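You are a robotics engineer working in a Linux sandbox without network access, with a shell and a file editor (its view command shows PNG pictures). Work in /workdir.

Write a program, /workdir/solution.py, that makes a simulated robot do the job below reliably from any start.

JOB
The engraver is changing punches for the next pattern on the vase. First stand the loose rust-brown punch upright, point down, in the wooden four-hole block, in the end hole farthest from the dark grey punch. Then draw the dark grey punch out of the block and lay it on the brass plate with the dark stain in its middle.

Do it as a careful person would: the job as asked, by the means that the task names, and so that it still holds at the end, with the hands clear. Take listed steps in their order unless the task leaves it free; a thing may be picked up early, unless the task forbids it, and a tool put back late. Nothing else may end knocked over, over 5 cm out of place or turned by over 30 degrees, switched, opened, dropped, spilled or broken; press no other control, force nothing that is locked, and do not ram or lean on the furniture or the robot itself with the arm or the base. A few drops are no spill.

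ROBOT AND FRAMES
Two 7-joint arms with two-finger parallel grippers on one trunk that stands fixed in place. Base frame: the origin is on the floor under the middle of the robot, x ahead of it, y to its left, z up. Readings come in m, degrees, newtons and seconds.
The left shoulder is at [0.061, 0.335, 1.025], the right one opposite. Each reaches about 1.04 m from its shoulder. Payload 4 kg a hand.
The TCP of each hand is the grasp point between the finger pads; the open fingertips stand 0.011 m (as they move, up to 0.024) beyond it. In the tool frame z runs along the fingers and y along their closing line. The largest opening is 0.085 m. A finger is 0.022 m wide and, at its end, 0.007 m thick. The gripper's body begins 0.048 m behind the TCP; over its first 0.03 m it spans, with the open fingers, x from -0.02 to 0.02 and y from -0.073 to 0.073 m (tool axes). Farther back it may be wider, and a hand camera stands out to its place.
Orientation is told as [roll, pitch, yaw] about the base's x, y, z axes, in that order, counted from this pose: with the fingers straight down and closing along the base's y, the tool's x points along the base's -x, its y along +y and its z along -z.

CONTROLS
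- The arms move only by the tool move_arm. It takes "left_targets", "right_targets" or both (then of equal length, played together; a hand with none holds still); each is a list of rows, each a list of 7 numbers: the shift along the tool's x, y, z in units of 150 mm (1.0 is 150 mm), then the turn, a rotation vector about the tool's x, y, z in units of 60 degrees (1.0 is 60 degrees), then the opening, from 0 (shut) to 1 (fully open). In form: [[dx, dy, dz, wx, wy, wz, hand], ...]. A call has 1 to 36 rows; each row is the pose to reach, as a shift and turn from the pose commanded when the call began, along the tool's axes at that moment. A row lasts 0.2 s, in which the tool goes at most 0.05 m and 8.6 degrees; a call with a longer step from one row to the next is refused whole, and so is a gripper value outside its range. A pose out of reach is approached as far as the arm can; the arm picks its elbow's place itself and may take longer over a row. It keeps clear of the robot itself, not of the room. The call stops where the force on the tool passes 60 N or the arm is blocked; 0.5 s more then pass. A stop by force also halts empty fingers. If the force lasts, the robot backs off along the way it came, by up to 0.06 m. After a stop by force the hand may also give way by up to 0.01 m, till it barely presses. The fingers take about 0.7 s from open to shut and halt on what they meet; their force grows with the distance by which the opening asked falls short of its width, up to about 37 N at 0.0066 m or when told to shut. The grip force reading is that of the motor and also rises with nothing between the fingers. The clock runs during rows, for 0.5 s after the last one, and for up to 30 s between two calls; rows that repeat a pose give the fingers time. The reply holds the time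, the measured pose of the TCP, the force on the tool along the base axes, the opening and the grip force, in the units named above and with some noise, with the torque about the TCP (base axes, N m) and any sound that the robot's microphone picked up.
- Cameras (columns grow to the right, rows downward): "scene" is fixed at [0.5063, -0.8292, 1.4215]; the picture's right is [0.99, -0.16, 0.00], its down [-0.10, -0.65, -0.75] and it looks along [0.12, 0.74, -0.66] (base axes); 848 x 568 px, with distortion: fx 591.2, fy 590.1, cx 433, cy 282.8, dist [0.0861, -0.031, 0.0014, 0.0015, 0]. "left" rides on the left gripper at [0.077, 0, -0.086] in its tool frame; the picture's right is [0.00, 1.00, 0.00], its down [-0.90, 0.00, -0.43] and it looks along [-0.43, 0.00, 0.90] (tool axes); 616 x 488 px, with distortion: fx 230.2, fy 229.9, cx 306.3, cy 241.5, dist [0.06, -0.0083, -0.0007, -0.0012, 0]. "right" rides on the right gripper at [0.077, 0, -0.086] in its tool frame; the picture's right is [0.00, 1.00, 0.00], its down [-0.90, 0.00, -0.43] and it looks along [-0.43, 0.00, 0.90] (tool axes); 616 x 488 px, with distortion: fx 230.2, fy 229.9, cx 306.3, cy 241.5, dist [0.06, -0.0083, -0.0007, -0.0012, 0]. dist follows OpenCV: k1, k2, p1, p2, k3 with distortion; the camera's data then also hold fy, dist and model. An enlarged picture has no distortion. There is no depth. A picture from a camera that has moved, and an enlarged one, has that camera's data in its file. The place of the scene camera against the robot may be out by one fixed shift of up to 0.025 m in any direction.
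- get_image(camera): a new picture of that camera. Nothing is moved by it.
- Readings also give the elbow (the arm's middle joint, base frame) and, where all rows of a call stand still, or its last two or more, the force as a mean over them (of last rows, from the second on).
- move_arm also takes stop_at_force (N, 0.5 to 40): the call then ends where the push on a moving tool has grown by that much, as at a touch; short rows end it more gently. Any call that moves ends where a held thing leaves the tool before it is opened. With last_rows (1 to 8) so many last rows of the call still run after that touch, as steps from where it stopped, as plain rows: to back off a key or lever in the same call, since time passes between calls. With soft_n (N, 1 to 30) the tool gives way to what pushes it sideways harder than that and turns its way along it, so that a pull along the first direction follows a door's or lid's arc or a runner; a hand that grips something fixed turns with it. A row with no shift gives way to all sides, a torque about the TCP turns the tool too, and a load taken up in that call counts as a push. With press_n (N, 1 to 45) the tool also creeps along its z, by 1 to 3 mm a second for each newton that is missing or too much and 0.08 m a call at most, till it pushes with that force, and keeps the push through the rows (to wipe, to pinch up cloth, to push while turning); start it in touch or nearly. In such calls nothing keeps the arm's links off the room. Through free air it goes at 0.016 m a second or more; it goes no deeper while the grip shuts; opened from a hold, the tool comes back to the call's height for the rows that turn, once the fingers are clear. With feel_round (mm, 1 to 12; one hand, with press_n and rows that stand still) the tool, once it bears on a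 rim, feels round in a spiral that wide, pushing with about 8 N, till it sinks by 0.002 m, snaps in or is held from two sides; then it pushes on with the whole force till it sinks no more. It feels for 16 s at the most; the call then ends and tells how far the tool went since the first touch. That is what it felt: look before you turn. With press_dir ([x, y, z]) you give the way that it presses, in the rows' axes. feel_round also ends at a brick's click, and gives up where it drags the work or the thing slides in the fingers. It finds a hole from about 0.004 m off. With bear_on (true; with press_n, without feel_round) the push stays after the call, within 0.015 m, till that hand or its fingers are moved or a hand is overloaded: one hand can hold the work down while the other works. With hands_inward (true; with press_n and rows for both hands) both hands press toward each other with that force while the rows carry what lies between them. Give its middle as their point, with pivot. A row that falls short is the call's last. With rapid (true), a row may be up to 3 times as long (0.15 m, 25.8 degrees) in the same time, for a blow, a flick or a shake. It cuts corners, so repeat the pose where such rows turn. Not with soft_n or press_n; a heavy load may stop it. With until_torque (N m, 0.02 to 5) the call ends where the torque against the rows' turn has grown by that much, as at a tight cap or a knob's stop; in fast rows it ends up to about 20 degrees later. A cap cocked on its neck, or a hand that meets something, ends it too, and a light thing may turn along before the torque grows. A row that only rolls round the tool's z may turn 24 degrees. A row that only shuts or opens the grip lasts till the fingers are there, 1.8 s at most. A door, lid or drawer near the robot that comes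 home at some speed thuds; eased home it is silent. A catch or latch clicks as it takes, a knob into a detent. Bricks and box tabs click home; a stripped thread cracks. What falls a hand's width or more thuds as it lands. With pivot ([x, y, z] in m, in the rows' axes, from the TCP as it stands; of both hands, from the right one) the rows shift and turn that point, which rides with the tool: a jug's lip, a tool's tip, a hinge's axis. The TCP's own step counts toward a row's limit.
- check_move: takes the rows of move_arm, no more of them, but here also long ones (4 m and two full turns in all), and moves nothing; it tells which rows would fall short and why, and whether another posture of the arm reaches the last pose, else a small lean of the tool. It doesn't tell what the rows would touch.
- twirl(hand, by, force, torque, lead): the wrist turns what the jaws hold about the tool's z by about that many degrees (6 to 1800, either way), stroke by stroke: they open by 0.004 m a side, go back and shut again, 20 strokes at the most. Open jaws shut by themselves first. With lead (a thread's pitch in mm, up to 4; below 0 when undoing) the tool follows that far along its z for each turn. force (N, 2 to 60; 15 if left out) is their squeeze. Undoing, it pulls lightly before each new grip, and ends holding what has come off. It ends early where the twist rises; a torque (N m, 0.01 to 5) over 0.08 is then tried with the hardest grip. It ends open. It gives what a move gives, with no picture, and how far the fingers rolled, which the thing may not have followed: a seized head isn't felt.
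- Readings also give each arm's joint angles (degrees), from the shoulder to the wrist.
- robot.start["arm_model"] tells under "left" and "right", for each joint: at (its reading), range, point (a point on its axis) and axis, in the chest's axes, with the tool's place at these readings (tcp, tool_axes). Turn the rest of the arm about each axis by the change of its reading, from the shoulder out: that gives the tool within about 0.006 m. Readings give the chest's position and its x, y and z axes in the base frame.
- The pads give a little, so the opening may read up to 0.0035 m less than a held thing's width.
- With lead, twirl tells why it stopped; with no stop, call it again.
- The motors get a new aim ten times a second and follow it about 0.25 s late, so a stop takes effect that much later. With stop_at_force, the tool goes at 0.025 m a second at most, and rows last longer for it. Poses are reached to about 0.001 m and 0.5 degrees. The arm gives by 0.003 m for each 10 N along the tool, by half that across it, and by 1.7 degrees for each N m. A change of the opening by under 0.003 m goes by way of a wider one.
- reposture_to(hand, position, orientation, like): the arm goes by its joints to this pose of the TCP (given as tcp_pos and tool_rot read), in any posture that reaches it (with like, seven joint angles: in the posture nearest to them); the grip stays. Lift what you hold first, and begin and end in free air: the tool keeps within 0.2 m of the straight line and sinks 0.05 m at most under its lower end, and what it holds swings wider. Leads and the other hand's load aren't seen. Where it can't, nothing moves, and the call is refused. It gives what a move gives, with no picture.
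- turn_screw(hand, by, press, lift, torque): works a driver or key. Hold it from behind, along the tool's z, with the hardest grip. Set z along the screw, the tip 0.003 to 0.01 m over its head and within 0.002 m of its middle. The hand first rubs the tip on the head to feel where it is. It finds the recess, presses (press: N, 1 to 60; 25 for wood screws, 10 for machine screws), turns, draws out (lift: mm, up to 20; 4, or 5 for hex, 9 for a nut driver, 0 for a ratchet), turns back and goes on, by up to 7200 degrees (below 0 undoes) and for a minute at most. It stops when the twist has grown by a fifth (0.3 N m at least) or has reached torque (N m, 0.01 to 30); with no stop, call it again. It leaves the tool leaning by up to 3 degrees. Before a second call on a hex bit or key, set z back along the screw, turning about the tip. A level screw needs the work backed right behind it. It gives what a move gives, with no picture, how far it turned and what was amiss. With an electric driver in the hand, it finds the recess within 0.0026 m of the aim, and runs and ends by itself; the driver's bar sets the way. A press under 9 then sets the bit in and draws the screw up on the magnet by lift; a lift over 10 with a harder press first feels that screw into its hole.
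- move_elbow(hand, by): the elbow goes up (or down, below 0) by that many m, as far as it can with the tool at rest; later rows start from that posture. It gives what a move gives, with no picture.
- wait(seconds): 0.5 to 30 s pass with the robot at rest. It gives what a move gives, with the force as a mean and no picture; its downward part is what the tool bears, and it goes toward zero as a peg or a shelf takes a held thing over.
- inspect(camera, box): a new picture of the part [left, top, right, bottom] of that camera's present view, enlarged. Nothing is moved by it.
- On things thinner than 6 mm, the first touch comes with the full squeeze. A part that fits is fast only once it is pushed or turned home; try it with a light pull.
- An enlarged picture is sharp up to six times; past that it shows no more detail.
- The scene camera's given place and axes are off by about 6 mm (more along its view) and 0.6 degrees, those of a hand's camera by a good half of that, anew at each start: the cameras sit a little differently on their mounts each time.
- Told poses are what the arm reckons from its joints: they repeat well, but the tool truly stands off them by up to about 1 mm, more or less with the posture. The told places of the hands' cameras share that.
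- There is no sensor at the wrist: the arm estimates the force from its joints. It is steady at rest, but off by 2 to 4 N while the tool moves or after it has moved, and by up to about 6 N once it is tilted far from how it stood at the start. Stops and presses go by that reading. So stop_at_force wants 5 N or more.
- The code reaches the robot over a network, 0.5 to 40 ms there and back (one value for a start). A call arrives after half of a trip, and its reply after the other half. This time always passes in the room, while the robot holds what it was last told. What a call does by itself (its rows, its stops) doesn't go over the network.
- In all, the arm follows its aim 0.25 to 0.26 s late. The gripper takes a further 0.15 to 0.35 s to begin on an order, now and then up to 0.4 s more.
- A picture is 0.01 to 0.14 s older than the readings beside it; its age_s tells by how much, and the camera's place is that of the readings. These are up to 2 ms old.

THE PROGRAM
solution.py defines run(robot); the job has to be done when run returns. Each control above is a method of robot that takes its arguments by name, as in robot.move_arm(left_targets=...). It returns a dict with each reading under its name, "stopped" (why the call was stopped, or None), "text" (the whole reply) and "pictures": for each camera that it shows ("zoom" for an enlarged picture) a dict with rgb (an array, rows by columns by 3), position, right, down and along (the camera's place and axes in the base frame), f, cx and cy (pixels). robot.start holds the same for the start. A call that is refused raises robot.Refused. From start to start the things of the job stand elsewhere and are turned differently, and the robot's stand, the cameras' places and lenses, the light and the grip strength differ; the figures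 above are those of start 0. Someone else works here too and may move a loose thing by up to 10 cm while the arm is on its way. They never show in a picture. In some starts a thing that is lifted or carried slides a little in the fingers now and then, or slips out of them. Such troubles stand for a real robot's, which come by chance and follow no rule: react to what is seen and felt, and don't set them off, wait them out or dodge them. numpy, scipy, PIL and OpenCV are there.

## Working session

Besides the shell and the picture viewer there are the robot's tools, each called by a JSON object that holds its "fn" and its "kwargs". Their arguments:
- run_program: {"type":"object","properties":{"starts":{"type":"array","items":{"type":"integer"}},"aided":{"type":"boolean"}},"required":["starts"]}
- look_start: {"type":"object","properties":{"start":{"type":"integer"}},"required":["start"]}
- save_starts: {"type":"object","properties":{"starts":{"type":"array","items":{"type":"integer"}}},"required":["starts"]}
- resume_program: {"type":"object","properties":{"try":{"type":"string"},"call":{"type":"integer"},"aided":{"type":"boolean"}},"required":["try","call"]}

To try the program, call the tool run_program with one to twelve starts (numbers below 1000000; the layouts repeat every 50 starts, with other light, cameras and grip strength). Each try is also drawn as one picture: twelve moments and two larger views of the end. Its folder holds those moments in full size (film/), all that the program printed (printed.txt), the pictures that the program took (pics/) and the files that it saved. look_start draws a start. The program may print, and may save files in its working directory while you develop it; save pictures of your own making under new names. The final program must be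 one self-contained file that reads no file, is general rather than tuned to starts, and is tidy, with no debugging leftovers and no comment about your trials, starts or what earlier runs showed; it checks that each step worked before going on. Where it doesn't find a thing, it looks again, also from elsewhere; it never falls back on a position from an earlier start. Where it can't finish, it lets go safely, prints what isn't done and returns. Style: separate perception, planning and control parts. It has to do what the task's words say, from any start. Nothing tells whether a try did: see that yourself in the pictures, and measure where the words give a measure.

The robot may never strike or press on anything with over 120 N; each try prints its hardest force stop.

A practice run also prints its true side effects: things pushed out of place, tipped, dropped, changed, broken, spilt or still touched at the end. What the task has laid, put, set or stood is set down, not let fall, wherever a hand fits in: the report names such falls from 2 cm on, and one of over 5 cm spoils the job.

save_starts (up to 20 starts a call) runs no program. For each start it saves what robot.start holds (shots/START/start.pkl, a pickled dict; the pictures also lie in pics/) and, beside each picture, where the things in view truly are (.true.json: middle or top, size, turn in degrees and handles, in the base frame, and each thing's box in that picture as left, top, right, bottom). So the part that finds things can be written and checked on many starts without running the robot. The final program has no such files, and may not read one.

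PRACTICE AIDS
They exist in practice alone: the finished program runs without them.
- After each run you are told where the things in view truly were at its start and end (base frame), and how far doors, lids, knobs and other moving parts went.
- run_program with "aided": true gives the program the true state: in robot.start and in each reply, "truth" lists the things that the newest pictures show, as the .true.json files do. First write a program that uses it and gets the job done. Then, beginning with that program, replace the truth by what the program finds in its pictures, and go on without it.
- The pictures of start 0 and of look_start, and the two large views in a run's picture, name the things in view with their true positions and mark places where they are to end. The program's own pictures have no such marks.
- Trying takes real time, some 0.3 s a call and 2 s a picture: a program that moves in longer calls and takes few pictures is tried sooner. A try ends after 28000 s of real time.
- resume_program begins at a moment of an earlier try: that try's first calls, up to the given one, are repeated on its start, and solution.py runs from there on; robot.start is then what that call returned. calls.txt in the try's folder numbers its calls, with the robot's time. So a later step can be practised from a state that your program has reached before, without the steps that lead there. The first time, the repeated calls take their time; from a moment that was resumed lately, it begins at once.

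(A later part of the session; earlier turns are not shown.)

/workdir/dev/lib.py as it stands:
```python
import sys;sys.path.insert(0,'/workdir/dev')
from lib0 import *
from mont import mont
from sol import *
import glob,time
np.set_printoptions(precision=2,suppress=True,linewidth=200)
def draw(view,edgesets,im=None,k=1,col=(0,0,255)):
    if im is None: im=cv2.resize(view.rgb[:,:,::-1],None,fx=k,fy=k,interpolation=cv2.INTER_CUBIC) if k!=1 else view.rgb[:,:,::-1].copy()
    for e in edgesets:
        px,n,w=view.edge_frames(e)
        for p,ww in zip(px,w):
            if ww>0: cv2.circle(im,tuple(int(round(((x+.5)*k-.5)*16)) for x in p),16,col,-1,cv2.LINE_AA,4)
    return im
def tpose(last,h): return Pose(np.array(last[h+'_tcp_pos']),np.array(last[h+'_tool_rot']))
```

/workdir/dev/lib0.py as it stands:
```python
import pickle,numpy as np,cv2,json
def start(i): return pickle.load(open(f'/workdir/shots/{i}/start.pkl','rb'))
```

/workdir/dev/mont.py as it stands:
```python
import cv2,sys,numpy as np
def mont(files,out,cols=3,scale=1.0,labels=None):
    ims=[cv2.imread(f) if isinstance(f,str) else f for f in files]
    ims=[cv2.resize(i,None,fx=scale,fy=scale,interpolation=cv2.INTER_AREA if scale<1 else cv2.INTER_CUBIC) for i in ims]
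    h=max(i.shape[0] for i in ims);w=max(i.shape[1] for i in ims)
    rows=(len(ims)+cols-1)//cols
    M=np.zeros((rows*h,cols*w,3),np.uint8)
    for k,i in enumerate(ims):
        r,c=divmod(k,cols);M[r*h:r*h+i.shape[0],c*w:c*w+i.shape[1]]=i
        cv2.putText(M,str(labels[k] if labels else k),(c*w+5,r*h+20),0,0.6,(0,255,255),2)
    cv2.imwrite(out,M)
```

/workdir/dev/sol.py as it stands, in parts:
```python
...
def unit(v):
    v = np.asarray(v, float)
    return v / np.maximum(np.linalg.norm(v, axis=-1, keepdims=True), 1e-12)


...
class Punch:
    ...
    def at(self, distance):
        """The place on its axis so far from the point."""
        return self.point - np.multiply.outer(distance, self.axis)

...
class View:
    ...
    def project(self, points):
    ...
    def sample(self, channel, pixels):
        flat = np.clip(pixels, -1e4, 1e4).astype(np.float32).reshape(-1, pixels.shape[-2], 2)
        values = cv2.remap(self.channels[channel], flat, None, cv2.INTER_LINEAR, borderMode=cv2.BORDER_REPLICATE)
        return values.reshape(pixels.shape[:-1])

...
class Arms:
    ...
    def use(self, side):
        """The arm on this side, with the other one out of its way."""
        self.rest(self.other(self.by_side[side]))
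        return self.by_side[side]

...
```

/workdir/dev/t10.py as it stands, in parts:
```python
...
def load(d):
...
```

```bash
cd /workdir && cut -c1-260 runs/014_start151/trace.txt | sed -n 28,150p
```

```text
18 get_image look<close_in_on_lying<pick<bring {'camera': 'left'}
19 inspect zoom<corrected<close_in_on_lying<pick<bring {'camera': 'left', 'box': [194, 127, 423, 308]}
     track_lying_punch brown mid [0.6704, 0.2573, 0.724] pt [0.6697, 0.1998, 0.7243] ax [-0.012, -1.0, 0.004] lean 90.3
20 28.9 slide<close_in_on_lying<pick<bring left 3 [0.6713, 0.278, 0.781] [0.3, 30.2, 90.3] F [0.7, 0.6, -1.0] w 0.0236 q [-29, 70, -47, 64, 16, 60, 88] e [0.4, 0.53, 1.18]  
21 inspect zoom<corrected<close_in_on_lying<pick<bring {'camera': 'left', 'box': [167, 152, 450, 376]}
     track_lying_punch brown mid [0.671, 0.2582, 0.7244] pt [0.6704, 0.2007, 0.7246] ax [-0.012, -1.0, 0.003] lean 90.2
22 30.5 ease<close_in_on_lying<pick<bring left 5 [0.6715, 0.2785, 0.7601] [-0.3, 30.0, 89.5] F [-0.1, 2.5, -0.1] w 0.0236 q [-29, 71, -47, 64, 16, 58, 89] e [0.4, 0.53, 1.16]  
23 inspect zoom<corrected<close_in_on_lying<pick<bring {'camera': 'left', 'box': [147, 137, 470, 393]}
     track_lying_punch brown mid [0.671, 0.258, 0.725] pt [0.6703, 0.2005, 0.725] ax [-0.012, -1.0, 0.001] lean 90.0
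24 31.3 slide<close_in_on_lying<pick<bring left 1 [0.6714, 0.2792, 0.7591] [0.3, 30.3, 89.8] F [-0.2, 1.4, -0.7] w 0.0236 q [-29, 72, -47, 64, 16, 59, 89] e [0.4, 0.53, 1.16]  
25 33.9 touch_down<close_in_on_lying<pick<bring left 15 [0.6725, 0.2794, 0.7466] [0.0, 30.3, 89.6] F [0.8, 1.3, 0.7] w 0.0236 q [-29, 73, -46, 64, 17, 58, 90] e [0.41, 0.53, 1.15] stopped in row 11 (left hand): the force on the tool changed by as much as was a
26 35.6 set_opening<pick<bring left 3 [0.6716, 0.2791, 0.7468] [0.2, 29.9, 89.7] F [0.7, 0.8, -1.1] w 0.0092 q [-28, 72, -46, 64, 17, 58, 89] e [0.41, 0.53, 1.16]  
27 37.8 slide<pick<bring left 8 [0.6722, 0.2794, 0.8072] [0.2, 29.9, 89.8] F [0.6, 0.5, -0.7] w 0.0092 q [-29, 67, -48, 63, 15, 63, 88] e [0.39, 0.52, 1.19]  
28 inspect zoom<check_load<pick<bring {'camera': 'left', 'box': [165, 116, 452, 343]}
     find_held_punch brown mid [0.6715, 0.2582, 0.785] pt [0.6707, 0.2007, 0.7854] ax [-0.013, -1.0, 0.006] lean 90.3
29 check can_follow<reaches<hover<stand every row is in reach
PRINT SLIP b [0.67, 0.24, 0.97]
30 44.0 travel<hover<stand<bring left 27 [0.6729, 0.2433, 0.9695] [0.3, 20.7, 81.6] F [-0.1, 1.1, -2.0] w 0.0 q [-17, 56, -47, 47, 16, 86, 84] e [0.39, 0.44, 1.27] emulated slip 
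PRINT Trouble: the punch slipped out of the left hand.
31 44.8 slide<recover left 1 [0.6729, 0.2433, 0.9695] [0.3, 20.7, 81.6] F [-0.3, 1.2, -1.8] w 0.0 q [-17, 56, -47, 47, 16, 86, 84] e [0.39, 0.44, 1.27]  
32 45.5 slide<recover right 1 [0.4802, -0.48, 0.9969] [0.1, -0.2, -69.8] F [-0.1, 1.4, -0.8] w 0.0851 q [-48, 27, -42, 88, 19, 72, 113] e [0.18, -0.47, 1.4]  
33 48.6 travel<rest left 13 [0.4799, 0.4802, 0.9997] [-0.1, -0.1, 70.0] F [1.5, -1.5, -0.3] w 0.0 q [-53, 30, -52, 88, 24, 74, 108] e [0.18, 0.5, 1.39]  
34 54.3 travel<over<find_block left 21 [0.6241, -0.0161, 1.0157] [-0.2, -34.8, 12.4] F [0.7, -3.2, 1.1] w 0.0851 q [21, 44, -48, 70, 67, 74, 92] e [0.33, 0.23, 1.33]  
35 get_image look<find_block {'camera': 'left'}
     refine_block block [0.6987, 0.0002, 0.7729] -89.7
36 55.9 travel<over<stereo<find_block left 5 [0.6362, -0.0743, 1.0112] [0.0, -35.1, 12.3] F [0.2, -2.3, -0.2] w 0.0851 q [30, 50, -45, 57, 68, 78, 96] e [0.34, 0.18, 1.3]  
37 inspect zoom<stereo<find_block {'camera': 'left', 'box': [245, 30, 475, 212]}
38 57.8 travel<over<stereo<find_block left 7 [0.611, 0.0421, 1.0113] [0.1, -34.7, 12.1] F [-0.4, -1.5, -1.0] w 0.0851 q [13, 39, -49, 82, 66, 68, 91] e [0.31, 0.28, 1.36]  
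39 inspect zoom<stereo<find_block {'camera': 'left', 'box': [141, 29, 372, 213]}
     refine_block block [0.6996, 0.001, 0.7715] -89.8
     find_standing_punches {0: 'grey mid [0.7039, 0.0613, 0.7889] pt [0.7002, 0.0613, 0.7316] ax [-0.064, -0.001, -0.998] lean 3.7'}
40 60.8 travel<over<wide_views<find_punch<bring left 10 [0.6645, 0.238, 0.9743] [0.1, -19.9, 31.3] F [-0.1, -0.9, 0.1] w 0.0851 q [-9, 43, -49, 74, 52, 71, 104] e [0.34, 0.38, 1.33]  
41 get_image look<wide_views<find_punch<bring {'camera': 'left'}
     spot_lying_punches ['brown mid [0.7449, 0.1073, 0.724] pt [0.8004, 0.1222, 0.724] ax [0.966, 0.259, 0.0] lean 90.0', 'brown mid [0.6549, 0.4073, 0.724] pt [0.7124, 0.4073, 0.724] ax [1.0, 0.0, 0.0] lean 90.0', 'brown mid [0.7909, 0.4173, 0.724] pt [0.8484
     spot_lying_punches ['brown mid [0.7096, 0.117, 0.776] pt [0.7636, 0.1366, 0.776] ax [0.94, 0.342, 0.0] lean 90.0', 'brown mid [0.7276, 0.039, 0.776] pt [0.6836, 0.0759, 0.776] ax [-0.766, 0.643, 0.0] lean 90.0']
42 63.8 travel<over<stereo<find_punch<bring left 10 [0.7475, 0.0465, 0.9792] [-0.1, -20.0, 21.8] F [0.2, -0.9, 0.0] w 0.0851 q [20, 63, -45, 26, 57, 88, 120] e [0.41, 0.21, 1.22]  
43 inspect zoom<stereo<find_punch<bring {'camera': 'left', 'box': [262, 59, 444, 203]}
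44 65.7 travel<over<stereo<find_punch<bring left 7 [0.7189, 0.1615, 0.9801] [-0.1, -20.1, 21.8] F [1.2, -1.5, -0.5] w 0.0851 q [1, 51, -50, 56, 55, 77, 115] e [0.39, 0.33, 1.29]  
45 inspect zoom<stereo<find_punch<bring {'camera': 'left', 'box': [162, 38, 358, 193]}
     confirm_lying_punch brown mid [0.734, 0.105, 0.7257] pt [0.6793, 0.0874, 0.7257] ax [-0.952, -0.307, 0.0] lean 90.0
46 check can_follow<reaches<pick<bring every row is in reach
47 73.7 travel<close_in_on_lying<pick<bring left 33 [0.728, 0.1163, 0.817] [0.0, 30.1, 179.6] F [-1.2, -1.5, 0.1] w 0.0851 q [15, 51, -13, 82, 49, 27, -61] e [0.38, 0.25, 1.29]  
48 get_image look<close_in_on_lying<pick<bring {'camera': 'left'}
49 inspect zoom<corrected<close_in_on_lying<pick<bring {'camera': 'left', 'box': [205, 188, 435, 370]}
     track_lying_punch brown mid [0.7367, 0.1042, 0.7257] pt [0.6819, 0.0867, 0.7256] ax [-0.952, -0.305, -0.0] lean 90.0
50 74.9 slide<close_in_on_lying<pick<bring left 3 [0.7696, 0.1168, 0.7822] [-0.2, 29.8, 179.6] F [0.6, -2.3, -0.4] w 0.0275 q [14, 58, -14, 72, 47, 29, -56] e [0.41, 0.25, 1.25]  
51 inspect zoom<corrected<close_in_on_lying<pick<bring {'camera': 'left', 'box': [181, 224, 472, 454]}
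     track_lying_punch brown mid [0.7363, 0.1045, 0.7257] pt [0.6816, 0.0869, 0.7256] ax [-0.952, -0.307, -0.001] lean 90.0
52 76.5 ease<close_in_on_lying<pick<bring left 5 [0.7696, 0.1157, 0.7619] [0.2, 30.0, -179.8] F [0.0, -3.3, 0.2] w 0.0275 q [15, 60, -12, 72, 48, 26, -58] e [0.41, 0.24, 1.24]  
53 inspect zoom<corrected<close_in_on_lying<pick<bring {'camera': 'left', 'box': [159, 220, 494, 485]}
     track_lying_punch brown mid [0.7364, 0.1046, 0.7257] pt [0.6818, 0.0868, 0.7256] ax [-0.95, -0.311, -0.001] lean 89.9
54 77.3 slide<close_in_on_lying<pick<bring left 1 [0.7705, 0.1163, 0.7597] [-0.3, 29.8, 179.4] F [0.2, -2.6, -0.5] w 0.0275 q [15, 60, -12, 72, 48, 27, -57] e [0.42, 0.24, 1.23]  
55 80.0 touch_down<close_in_on_lying<pick<bring left 15 [0.7709, 0.1157, 0.7468] [-0.3, 29.8, 179.5] F [0.2, -1.6, 1.1] w 0.0275 q [15, 62, -11, 72, 48, 26, -58] e [0.42, 0.24, 1.23] stopped in row 11 (left hand): the force on the tool changed by as much as wa
56 81.6 set_opening<pick<bring left 3 [0.7709, 0.1158, 0.7477] [-0.2, 29.8, 179.5] F [1.5, -2.4, 2.6] w 0.0095 q [15, 62, -11, 72, 48, 25, -58] e [0.42, 0.24, 1.23]  
57 83.7 slide<pick<bring left 8 [0.7702, 0.1163, 0.8066] [-0.3, 29.8, 179.5] F [0.0, -0.8, 0.5] w 0.0095 q [14, 56, -15, 72, 45, 31, -53] e [0.4, 0.25, 1.26]  
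58 90.6 travel<over<wide_views<free_places<handy_lay_poses left 32 [0.6898, 0.196, 0.9746] [-0.1, -19.9, 28.1] F [0.3, -1.1, -0.9] w 0.0095 q [-3, 47, -49, 66, 54, 74, 107] e [0.37, 0.35, 1.31]  
59 get_image look<wide_views<free_places<handy_lay_poses {'camera': 'left'}
60 check can_follow<reaches<hover<lay_aside every row is in reach
61 95.0 travel<hover<lay_aside<bring left 19 [0.6962, 0.1718, 0.7806] [-0.2, 30.2, 75.2] F [0.1, 2.1, -1.8] w 0.0095 q [-15, 78, -56, 46, 25, 74, 90] e [0.45, 0.44, 1.12]  
62 99.7 touch_down<lay<lay_aside<bring left 26 [0.6961, 0.1718, 0.7473] [-0.1, 30.1, 75.2] F [0.3, 2.0, -0.3] w 0.0095 q [-15, 81, -56, 46, 27, 72, 91] e [0.46, 0.45, 1.1] stopped in row 21 (left hand): the force on the tool changed by as much as was asked; th
63 101.4 set_opening<release<lay<lay_aside<bring left 3 [0.6961, 0.1718, 0.7474] [-0.1, 30.1, 75.2] F [-0.1, 1.7, -1.5] w 0.0236 q [-15, 81, -56, 46, 27, 72, 91] e [0.46, 0.45, 1.1]  
64 103.1 slide<lay<lay_aside<bring left 6 [0.6959, 0.1712, 0.7972] [-0.2, 30.1, 75.2] F [0.2, 1.0, -1.3] w 0.0236 q [-15, 77, -57, 46, 26, 75, 90] e [0.45, 0.44, 1.13]  
65 108.0 travel<rest left 22 [0.4821, 0.4804, 1.0001] [0.2, 0.0, 69.7] F [0.2, 0.7, 0.1] w 0.0236 q [-58, 35, -64, 87, 32, 78, 101] e [0.18, 0.54, 1.37]  
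66 110.1 REPOSTURE relax<rest left [0.4823, 0.48, 0.9996] [0.3, 0.0, 69.7] [-43, 26, -35, 88, 15, 72, 116] None
67 115.7 travel<over<find_block left 21 [0.584, -0.0248, 0.9994] [0.1, -45.2, 12.2] F [0.1, -2.4, -1.1] w 0.0851 q [33, 38, -33, 85, 72, 67, 75] e [0.28, 0.2, 1.36]  
68 get_image look<find_block {'camera': 'left'}
     refine_block block [0.6997, 0.0003, 0.7713] -89.7
69 117.4 travel<over<stereo<find_block left 5 [0.5973, -0.0836, 0.9926] [0.0, -44.8, 12.3] F [-0.1, -2.3, -0.3] w 0.0851 q [38, 45, -32, 72, 72, 71, 79] e [0.3, 0.15, 1.32]  
70 inspect zoom<stereo<find_block {'camera': 'left', 'box': [240, 28, 481, 219]}
71 119.4 travel<over<stereo<find_block left 7 [0.5715, 0.0348, 0.9912] [-0.2, -44.8, 12.4] F [1.2, -1.5, -1.5] w 0.0851 q [26, 33, -34, 97, 74, 61, 71] e [0.26, 0.24, 1.38]  
72 inspect zoom<stereo<find_block {'camera': 'left', 'box': [132, 25, 378, 220]}
     refine_block block [0.6996, 0.0006, 0.7716] -89.7
     find_standing_punches {0: 'brown mid [0.6939, 0.0566, 0.7878] pt [0.7064, 0.0623, 0.732] ax [0.217, 0.1, -0.971] lean 13.8'}
73 124.3 travel<rest<use<reaches left 19 [0.4809, 0.4801, 0.9991] [-0.1, 0.1, 70.0] F [-1.9, 0.6, -0.1] w 0.0851 q [-42, 25, -33, 88, 14, 71, 117] e [0.18, 0.45, 1.41]  
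74 check can_follow<reaches<pick<bring every row is in reach
75 130.1 travel<close_in_on_standing<pick<bring right 26 [0.6053, 0.0694, 0.8773] [24.4, -69.5, -34.3] F [-1.8, 2.4, -1.5] w 0.0851 q [47, 61, -22, 92, 109, 78, 26] e [0.31, -0.07, 1.23]  
76 get_image look<close_in_on_standing<pick<bring {'camera': 'right'}
     calibrate_mount ['[-0.0021, 0.0035, 0.0009, -0.0065, 0.0041, 0.0038]', '1.0']
     refine_block block [0.6996, -0.001, 0.7714] -89.6
77 134.2 ease<close_in_on_standing<pick<bring right 15 [0.6426, 0.0607, 0.8141] [24.2, -69.4, -34.1] F [-1.8, 0.9, -1.1] w 0.0364 q [44, 68, -20, 87, 115, 76, 23] e [0.34, -0.06, 1.18]  
78 inspect zoom<close_in_on_standing<pick<bring {'camera': 'right', 'box': [211, 187, 408, 344]}
     track_standing_punch brown mid [0.6924, 0.0551, 0.7875] pt [0.7061, 0.0607, 0.7319] ax [0.238, 0.098, -0.966] lean 14.9
79 135.9 ease<close_in_on_standing<pick<bring right 6 [0.6696, 0.0588, 0.8039] [23.4, -69.8, -33.4] F [-1.5, 1.8, -0.6] w 0.0364 q [43, 70, -18, 83, 116, 73, 25] e [0.35, -0.06, 1.17]  
80 137.9 set_opening<pick<bring right 3 [0.6698, 0.0586, 0.8038] [23.5, -69.8, -33.4] F [-1.2, 1.3, -0.4] w 0.0095 q [43, 70, -18, 83, 116, 73, 25] e [0.35, -0.06, 1.17]  
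81 140.0 slide<pick<bring right 8 [0.6694, 0.0583, 0.864] [23.2, -69.6, -33.2] F [-1.9, 2.8, -3.4] w 0.0095 q [42, 63, -20, 86, 113, 72, 30] e [0.34, -0.08, 1.22]  
82 inspect zoom<check_load<pick<bring {'camera': 'right', 'box': [159, 105, 459, 343]}
     find_held_punch brown mid [0.6928, 0.0551, 0.8475] pt [0.7057, 0.0611, 0.7918] ax [0.225, 0.104, -0.969] lean 14.4
83 check can_follow<reaches<hover<stand every row is in reach
84 143.0 travel<hover<stand<bring right 12 [0.6852, -0.0554, 0.9353] [-2.5, -57.6, -9.9] F [-2.1, 0.8, -1.2] w 0.0095 q [26, 46, -25, 94, 99, 59, 56] e [0.33, -0.2, 1.32]  
85 146.9 travel<beside<stand<bring left 16 [0.63, 0.1982, 0.8847] [-0.1, 55.1, 105.0] F [-2.7, 1.1, -1.8] w 0.0851 q [-38, 59, -46, 91, -28, 39, 108] e [0.34, 0.56, 1.25]  
86 inspect zoom<watch_load<aim_at_hole<stand<bring {'camera': 'left', 'box': [89, 0, 493, 320]}
     refine_block block [0.7001, 0.0005, 0.7731] -89.8
87 get_image look<watch_load<aim_at_hole<stand<bring {'camera': 'right'}
     refine_block block [0.699, -0.0015, 0.7713] -89.8
88 inspect zoom<watch_load<aim_at_hole<stand<bring {'camera': 'right', 'box': [160, 104, 460, 341]}
     find_held_punch brown mid [0.7049, -0.0604, 0.9167] pt [0.7022, -0.061, 0.8593] ax [-0.047, -0.009, -0.999] lean 2.8
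89 150.8 ease<aim_at_hole<stand<bring right 15 [0.6827, -0.0558, 0.8624] [-1.4, -58.2, -10.8] F [-2.0, 2.4, -1.2] w 0.0095 q [28, 54, -22, 96, 108, 59, 44] e [0.36, -0.18, 1.28]  
90 inspect zoom<watch_load<aim_at_hole<stand<bring {'camera': 'left', 'box': [158, 54, 425, 266]}
     refine_block block [0.7, 0.0007, 0.7732] -89.8
91 get_image look<watch_load<aim_at_hole<stand<bring {'camera': 'right'}
     refine_block block [0.6987, -0.001, 0.7716] -89.7
92 inspect zoom<watch_load<aim_at_hole<stand<bring {'camera': 'right', 'box': [162, 110, 460, 345]}
     find_held_punch brown mid [0.7021, -0.0609, 0.8411] pt [0.7003, -0.0606, 0.7836] ax [-0.032, 0.006, -0.999] lean 1.8
93 157.9 touch_down<stand<bring right 36 [0.6833, -0.0554, 0.8103] [-1.3, -58.2, -10.9] F [-2.1, 1.1, -0.9] w 0.0095 q [29, 60, -21, 96, 113, 61, 38] e [0.38, -0.16, 1.24] stopped in row 31 (right hand): the force on the tool changed by as much as was asked; t
94 159.4 set_opening<release<stand<bring right 3 [0.6825, -0.0559, 0.8105] [-1.2, -58.2, -10.9] F [-1.7, 0.1, -1.3] w 0.0364 q [29, 60, -21, 96, 113, 61, 37] e [0.38, -0.16, 1.24]  
95 161.2 slide<stand<bring right 6 [0.6328, -0.0449, 0.842] [-1.2, -58.2, -10.9] F [-1.3, -0.2, -3.5] w 0.0364 q [32, 54, -23, 102, 108, 64, 36] e [0.35, -0.15, 1.27]  
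96 165.1 travel<rest left 17 [0.4802, 0.4803, 1.0003] [0.0, 0.2, 69.8] F [-0.2, 0.5, -0.8] w 0.0851 q [-43, 25, -34, 88, 14, 72, 117] e [0.18, 0.45, 1.41]  
97 170.2 travel<rest right 23 [0.4799, -0.4804, 0.9984] [0.1, 0.2, -69.9] F [-0.8, 0.4, 0.2] w 0.0364 q [-44, 25, -35, 88, 15, 71, 116] e [0.18, -0.46, 1.41]  
98 175.5 travel<over<find_block right 21 [0.6052, 0.0198, 1.0066] [-0.1, -39.9, -12.5] F [-1.2, 0.3, -0.9] w 0.0851 q [29, 39, -35, 78, 66, 67, 85] e [0.29, -0.21, 1.35]  
99 get_image look<find_block {'camera': 'right'}
     refine_block block [0.6993, -0.001, 0.7713] -89.7
100 177.1 travel<over<stereo<find_block right 5 [0.5906, -0.0381, 1.0021] [0.0, -40.0, -12.5] F [-0.5, 1.3, -1.2] w 0.0851 q [23, 33, -35, 90, 66, 60, 82] e [0.27, -0.25, 1.38]  
101 inspect zoom<stereo<find_block {'camera': 'right', 'box': [236, 17, 483, 213]}
102 179.1 travel<over<stereo<find_block right 7 [0.6167, 0.0795, 1.0014] [0.0, -39.9, -12.5] F [-2.2, -0.2, -0.6] w 0.0851 q [36, 46, -34, 65, 66, 72, 88] e [0.31, -0.16, 1.32]  
103 inspect zoom<stereo<find_block {'camera': 'right', 'box': [130, 20, 374, 213]}
     refine_block block [0.699, -0.0007, 0.7715] -89.8
     find_standing_punches {3: 'grey mid [0.7052, -0.0615, 0.7884] pt [0.6969, -0.0608, 0.7315] ax [-0.146, 0.013, -0.989] lean 8.4'}
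104 181.4 travel<over<wide_views<find_punch<bring right 7 [0.6231, -0.0413, 0.9756] [-0.2, -20.0, -12.5] F [-1.0, 2.4, -0.3] w 0.0851 q [13, 44, -44, 68, 50, 71, 108] e [0.35, -0.27, 1.33]  
105 get_image look<wide_views<find_punch<bring {'camera': 'right'}
     spot_lying_punches ['brown mid [0.7028, 0.2031, 0.724] pt [0.7177, 0.2586, 0.724] ax [0.259, 0.966, 0.0] lean 90.0', 'brown mid [0.8508, 0.2191, 0.724] pt [0.8796, 0.2689, 0.724] ax [0.5, 0.866, 0.0] lean 90.0', 'brown mid [0.5388, -0.3089, 0.724] pt [0.5
     spot_lying_punches ['brown mid [0.737, -0.0687, 0.776] pt [0.6803, -0.0587, 0.776] ax [-0.985, 0.174, 0.0] lean 90.0']
106 184.0 travel<over<stereo<find_punch<bring right 9 [0.6707, 0.1102, 0.9793] [0.2, -19.7, -0.2] F [-0.4, 0.3, 0.3] w 0.0851 q [33, 62, -42, 27, 52, 85, 129] e [0.37, -0.14, 1.23]  
107 inspect zoom<stereo<find_punch<bring {'camera': 'right', 'box': [312, 93, 437, 192]}
```

View /workdir/runs/014_start151/film.png

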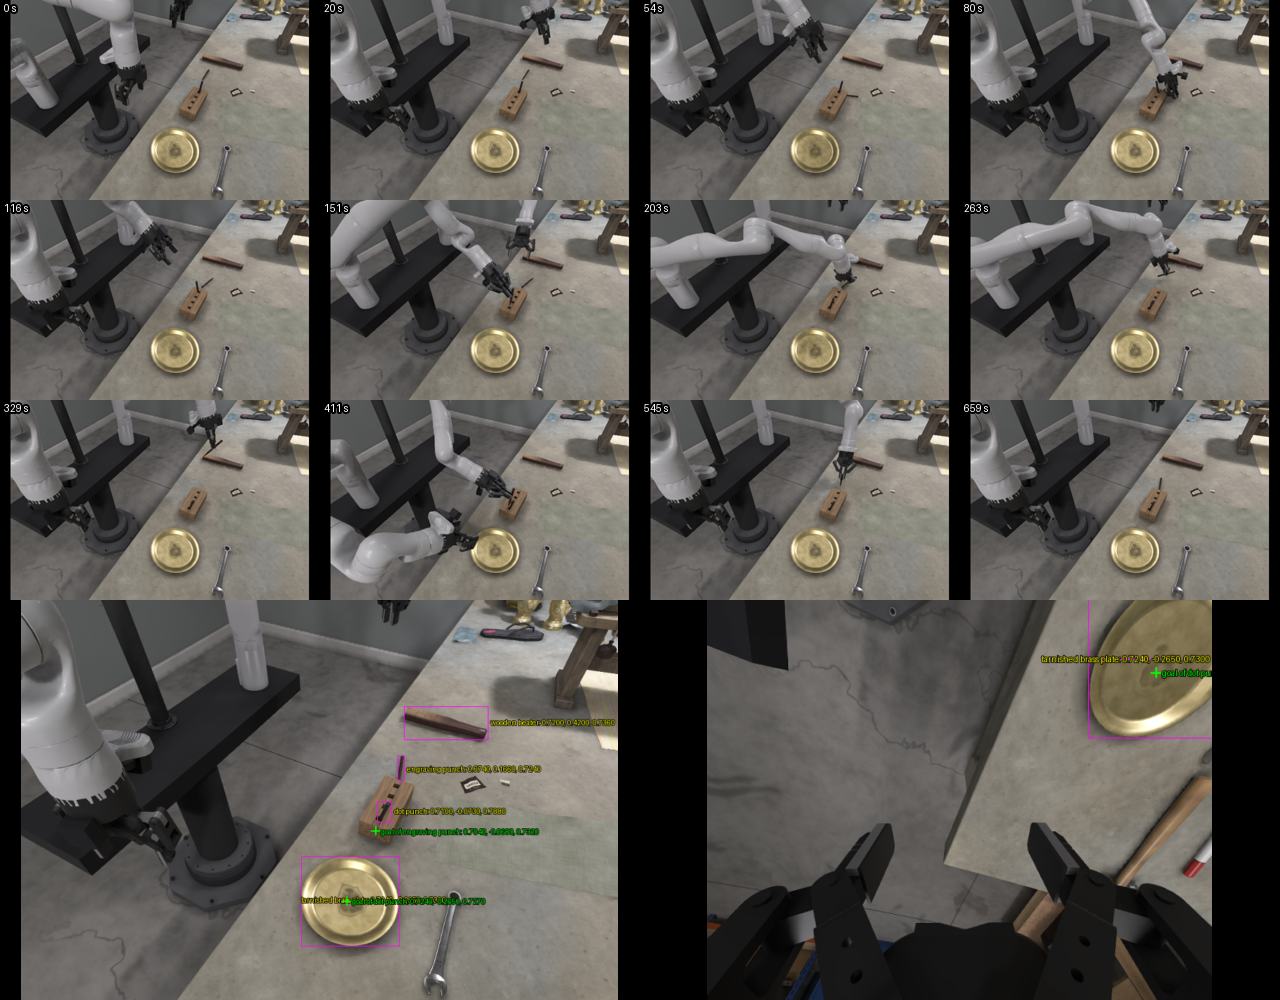

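```bash
cd /workdir && cat dev/show.py dev/t10.py && python3 dev/show.py 014_start151:37,39,70,72
```

```text
import sys,pickle,cv2,numpy as np
ims=[]
for a in sys.argv[1:]:
    d,ns=a.split(':'); log={e['n']:e for e in pickle.load(open(f'/workdir/runs/{d}/log.pkl','rb'))}
    for n in ns.split(','):
        im=cv2.resize(log[int(n)]['pic']['rgb'][:,:,::-1],(616,488)); cv2.putText(im,d[-6:]+':'+n,(5,15),0,.5,(0,255,255)); ims.append(im)
c=2 if len(ims)<=4 else 3
while len(ims)%c: ims.append(ims[0]*0)
o=np.vstack([np.hstack(ims[i:i+c]) for i in range(0,len(ims),c)])
cv2.imwrite('/tmp/a.png',o if c==2 else cv2.resize(o,None,fx=.8,fy=.8,interpolation=cv2.INTER_AREA))
from lib import *
import sol,pickle,re,sys
def load(d):
    d='/workdir/runs/'+d
    log={e['n']:e for e in pickle.load(open(d+'/log.pkl','rb'))}; tr=open(d+'/trace.txt').read().split('\n')
    mounts={}
    for i,l in enumerate(tr):
        if 'calibrate_mount' in l:
            cam='left' if "'left'" in tr[i-1] else 'right'; v=eval(l.split('calibrate_mount')[1]); 
            if float(v[1])>mounts.get(cam,(0,0))[1]: mounts[cam]=(np.array(eval(v[0])),float(v[1]))
    b=[l for l in tr if 'refine_block block' in l][1]; W=Block(np.array(eval(re.search(r'\[.*\]',b)[0])),float(b.split()[-1]))
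    return log,W,lambda n:View(log[n]['pic'],mounts[log[n]['cam']][0],0.085,W)
if __name__=='__main__':
  ims=[]
  for d,ns,st in [('012_start151',(109,111),Punch('grey',np.array([0.7467,-0.0814,0.7243]),np.array([0.819,0.574,0]))),('012_start151',(135,137),Punch('grey',np.array([0.7467,-0.0814,0.7243]),np.array([0.819,0.574,0]))),
     ('012_start510',(50,52),Punch('brown',np.array([0.893,0.047,0.7243]),np.array([0.574,0.819,0])))]:
    log,W,V=load(d); views=[V(n) for n in ns]; fits=[]
    orig=sol.refine_punch
    def rp(*a,**k):
        p=orig(*a,**k); fits.append(p); print(d,p.middle,p.axis,[round(float(punch_support([v],p,0.0015)),2) for v in views],round(swapped_share(views,p),2)); return p
    sol.refine_punch=rp; confirm_lying_punch(views,st); sol.refine_punch=orig
    for v in views:
        im=None
        for p,c in zip(fits,[(0,0,255),(0,255,0),(255,255,0)]): im=draw(v,punch_edges(p,v),im,col=c)
        ims.append(im)
  cv2.imwrite('/tmp/a.png',cv2.resize(np.vstack([np.hstack(ims[0::2]),np.hstack(ims[1::2])]),None,fx=.85,fy=.85))
```

View /tmp/a.png

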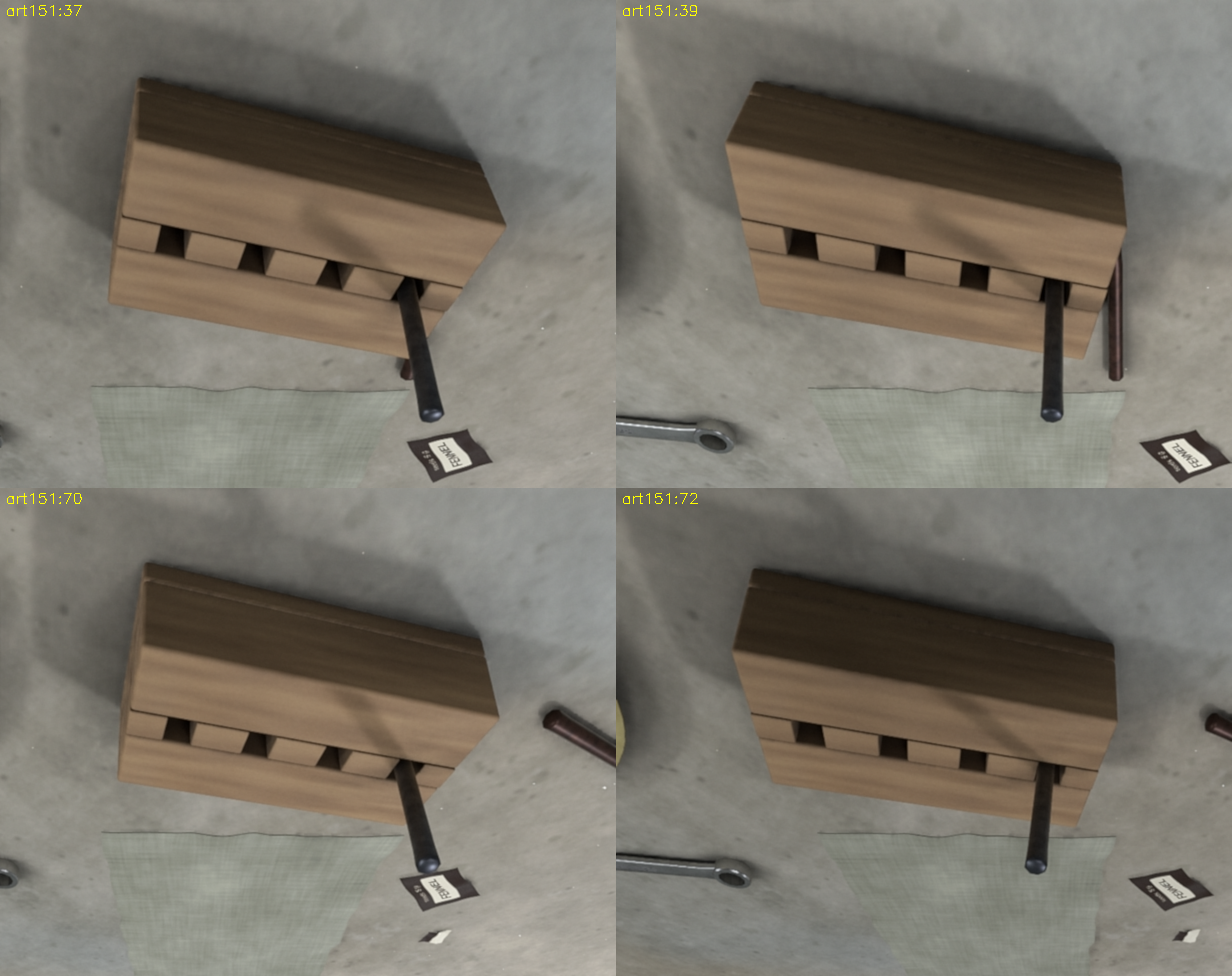

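```bash
cd /workdir/dev && cat lib.py | head -40; cat > t11.py <<'E'
from lib import *
import sol,pickle,re,sys,glob,os
from t10 import load
rows=[]
for d in sorted(glob.glob('/workdir/runs/01[0-4]_*')):
    d=os.path.basename(d)
    try: log,W,V=load(d)
    except Exception as e: print(d,e); continue
    tr=open('/workdir/runs/'+d+'/trace.txt').read().split('\n')
    zooms=[]
    for l in tr:
        m=re.match(r'(\d+) inspect zoom<stereo',l)
        if m: zooms.append(int(m[1]))
        if 'find_standing_punches' in l or 'confirm_lying_punch' in l:
            for m in re.finditer(r"(\w+) mid (\[.*?\]) pt (\[.*?\]) ax (\[.*?\]) lean ([\d.]+)",l):
                p=Punch(m[1],np.array(eval(m[3])),unit(eval(m[4])))
                views=[V(n) for n in zooms[-2:]]
                out=[]
                for v in views:
                    rgb=np.log(cv2.GaussianBlur(v.rgb.astype(np.float32),(0,0),1.0)+6)
                    ch=v.channels
                    red=ch['red']; yel=(rgb[...,1]-rgb[...,2]); light=ch['light']; r0=rgb[...,0]-rgb[...,1]
                    greyish=(light>np.median(light))&(r0+yel<0.33)
                    ch['yellow']=yel-np.median(yel[greyish])
                    pts=p.at(np.linspace(0.045,0.113,35)); px=v.project(pts)
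                    out.append([v.sample('red',px),v.sample('yellow',px),np.exp(v.sample('light',px))-25])
                rows.append((d,zooms[-1],'standing' in l,p.colour,p.lean,p.middle,np.array(out)))
pickle.dump(rows,open('/tmp/cols.pkl','wb'))
print(len(rows))
E
python3 t11.py; python3 - <<'E'
import pickle,numpy as np
import matplotlib; matplotlib.use('Agg')
E
```

```text
import sys;sys.path.insert(0,'/workdir/dev')
from lib0 import *
from mont import mont
from sol import *
import glob,time
np.set_printoptions(precision=2,suppress=True,linewidth=200)
def draw(view,edgesets,im=None,k=1,col=(0,0,255)):
    if im is None: im=cv2.resize(view.rgb[:,:,::-1],None,fx=k,fy=k,interpolation=cv2.INTER_CUBIC) if k!=1 else view.rgb[:,:,::-1].copy()
    for e in edgesets:
        px,n,w=view.edge_frames(e)
        for p,ww in zip(px,w):
            if ww>0: cv2.circle(im,tuple(int(round(((x+.5)*k-.5)*16)) for x in p),16,col,-1,cv2.LINE_AA,4)
    return im
def tpose(last,h): return Pose(np.array(last[h+'_tcp_pos']),np.array(last[h+'_tool_rot']))
453Traceback (most recent call last):
  File "<stdin>", line 2, in <module>
ModuleNotFoundError: No module named 'matplotlib'
```

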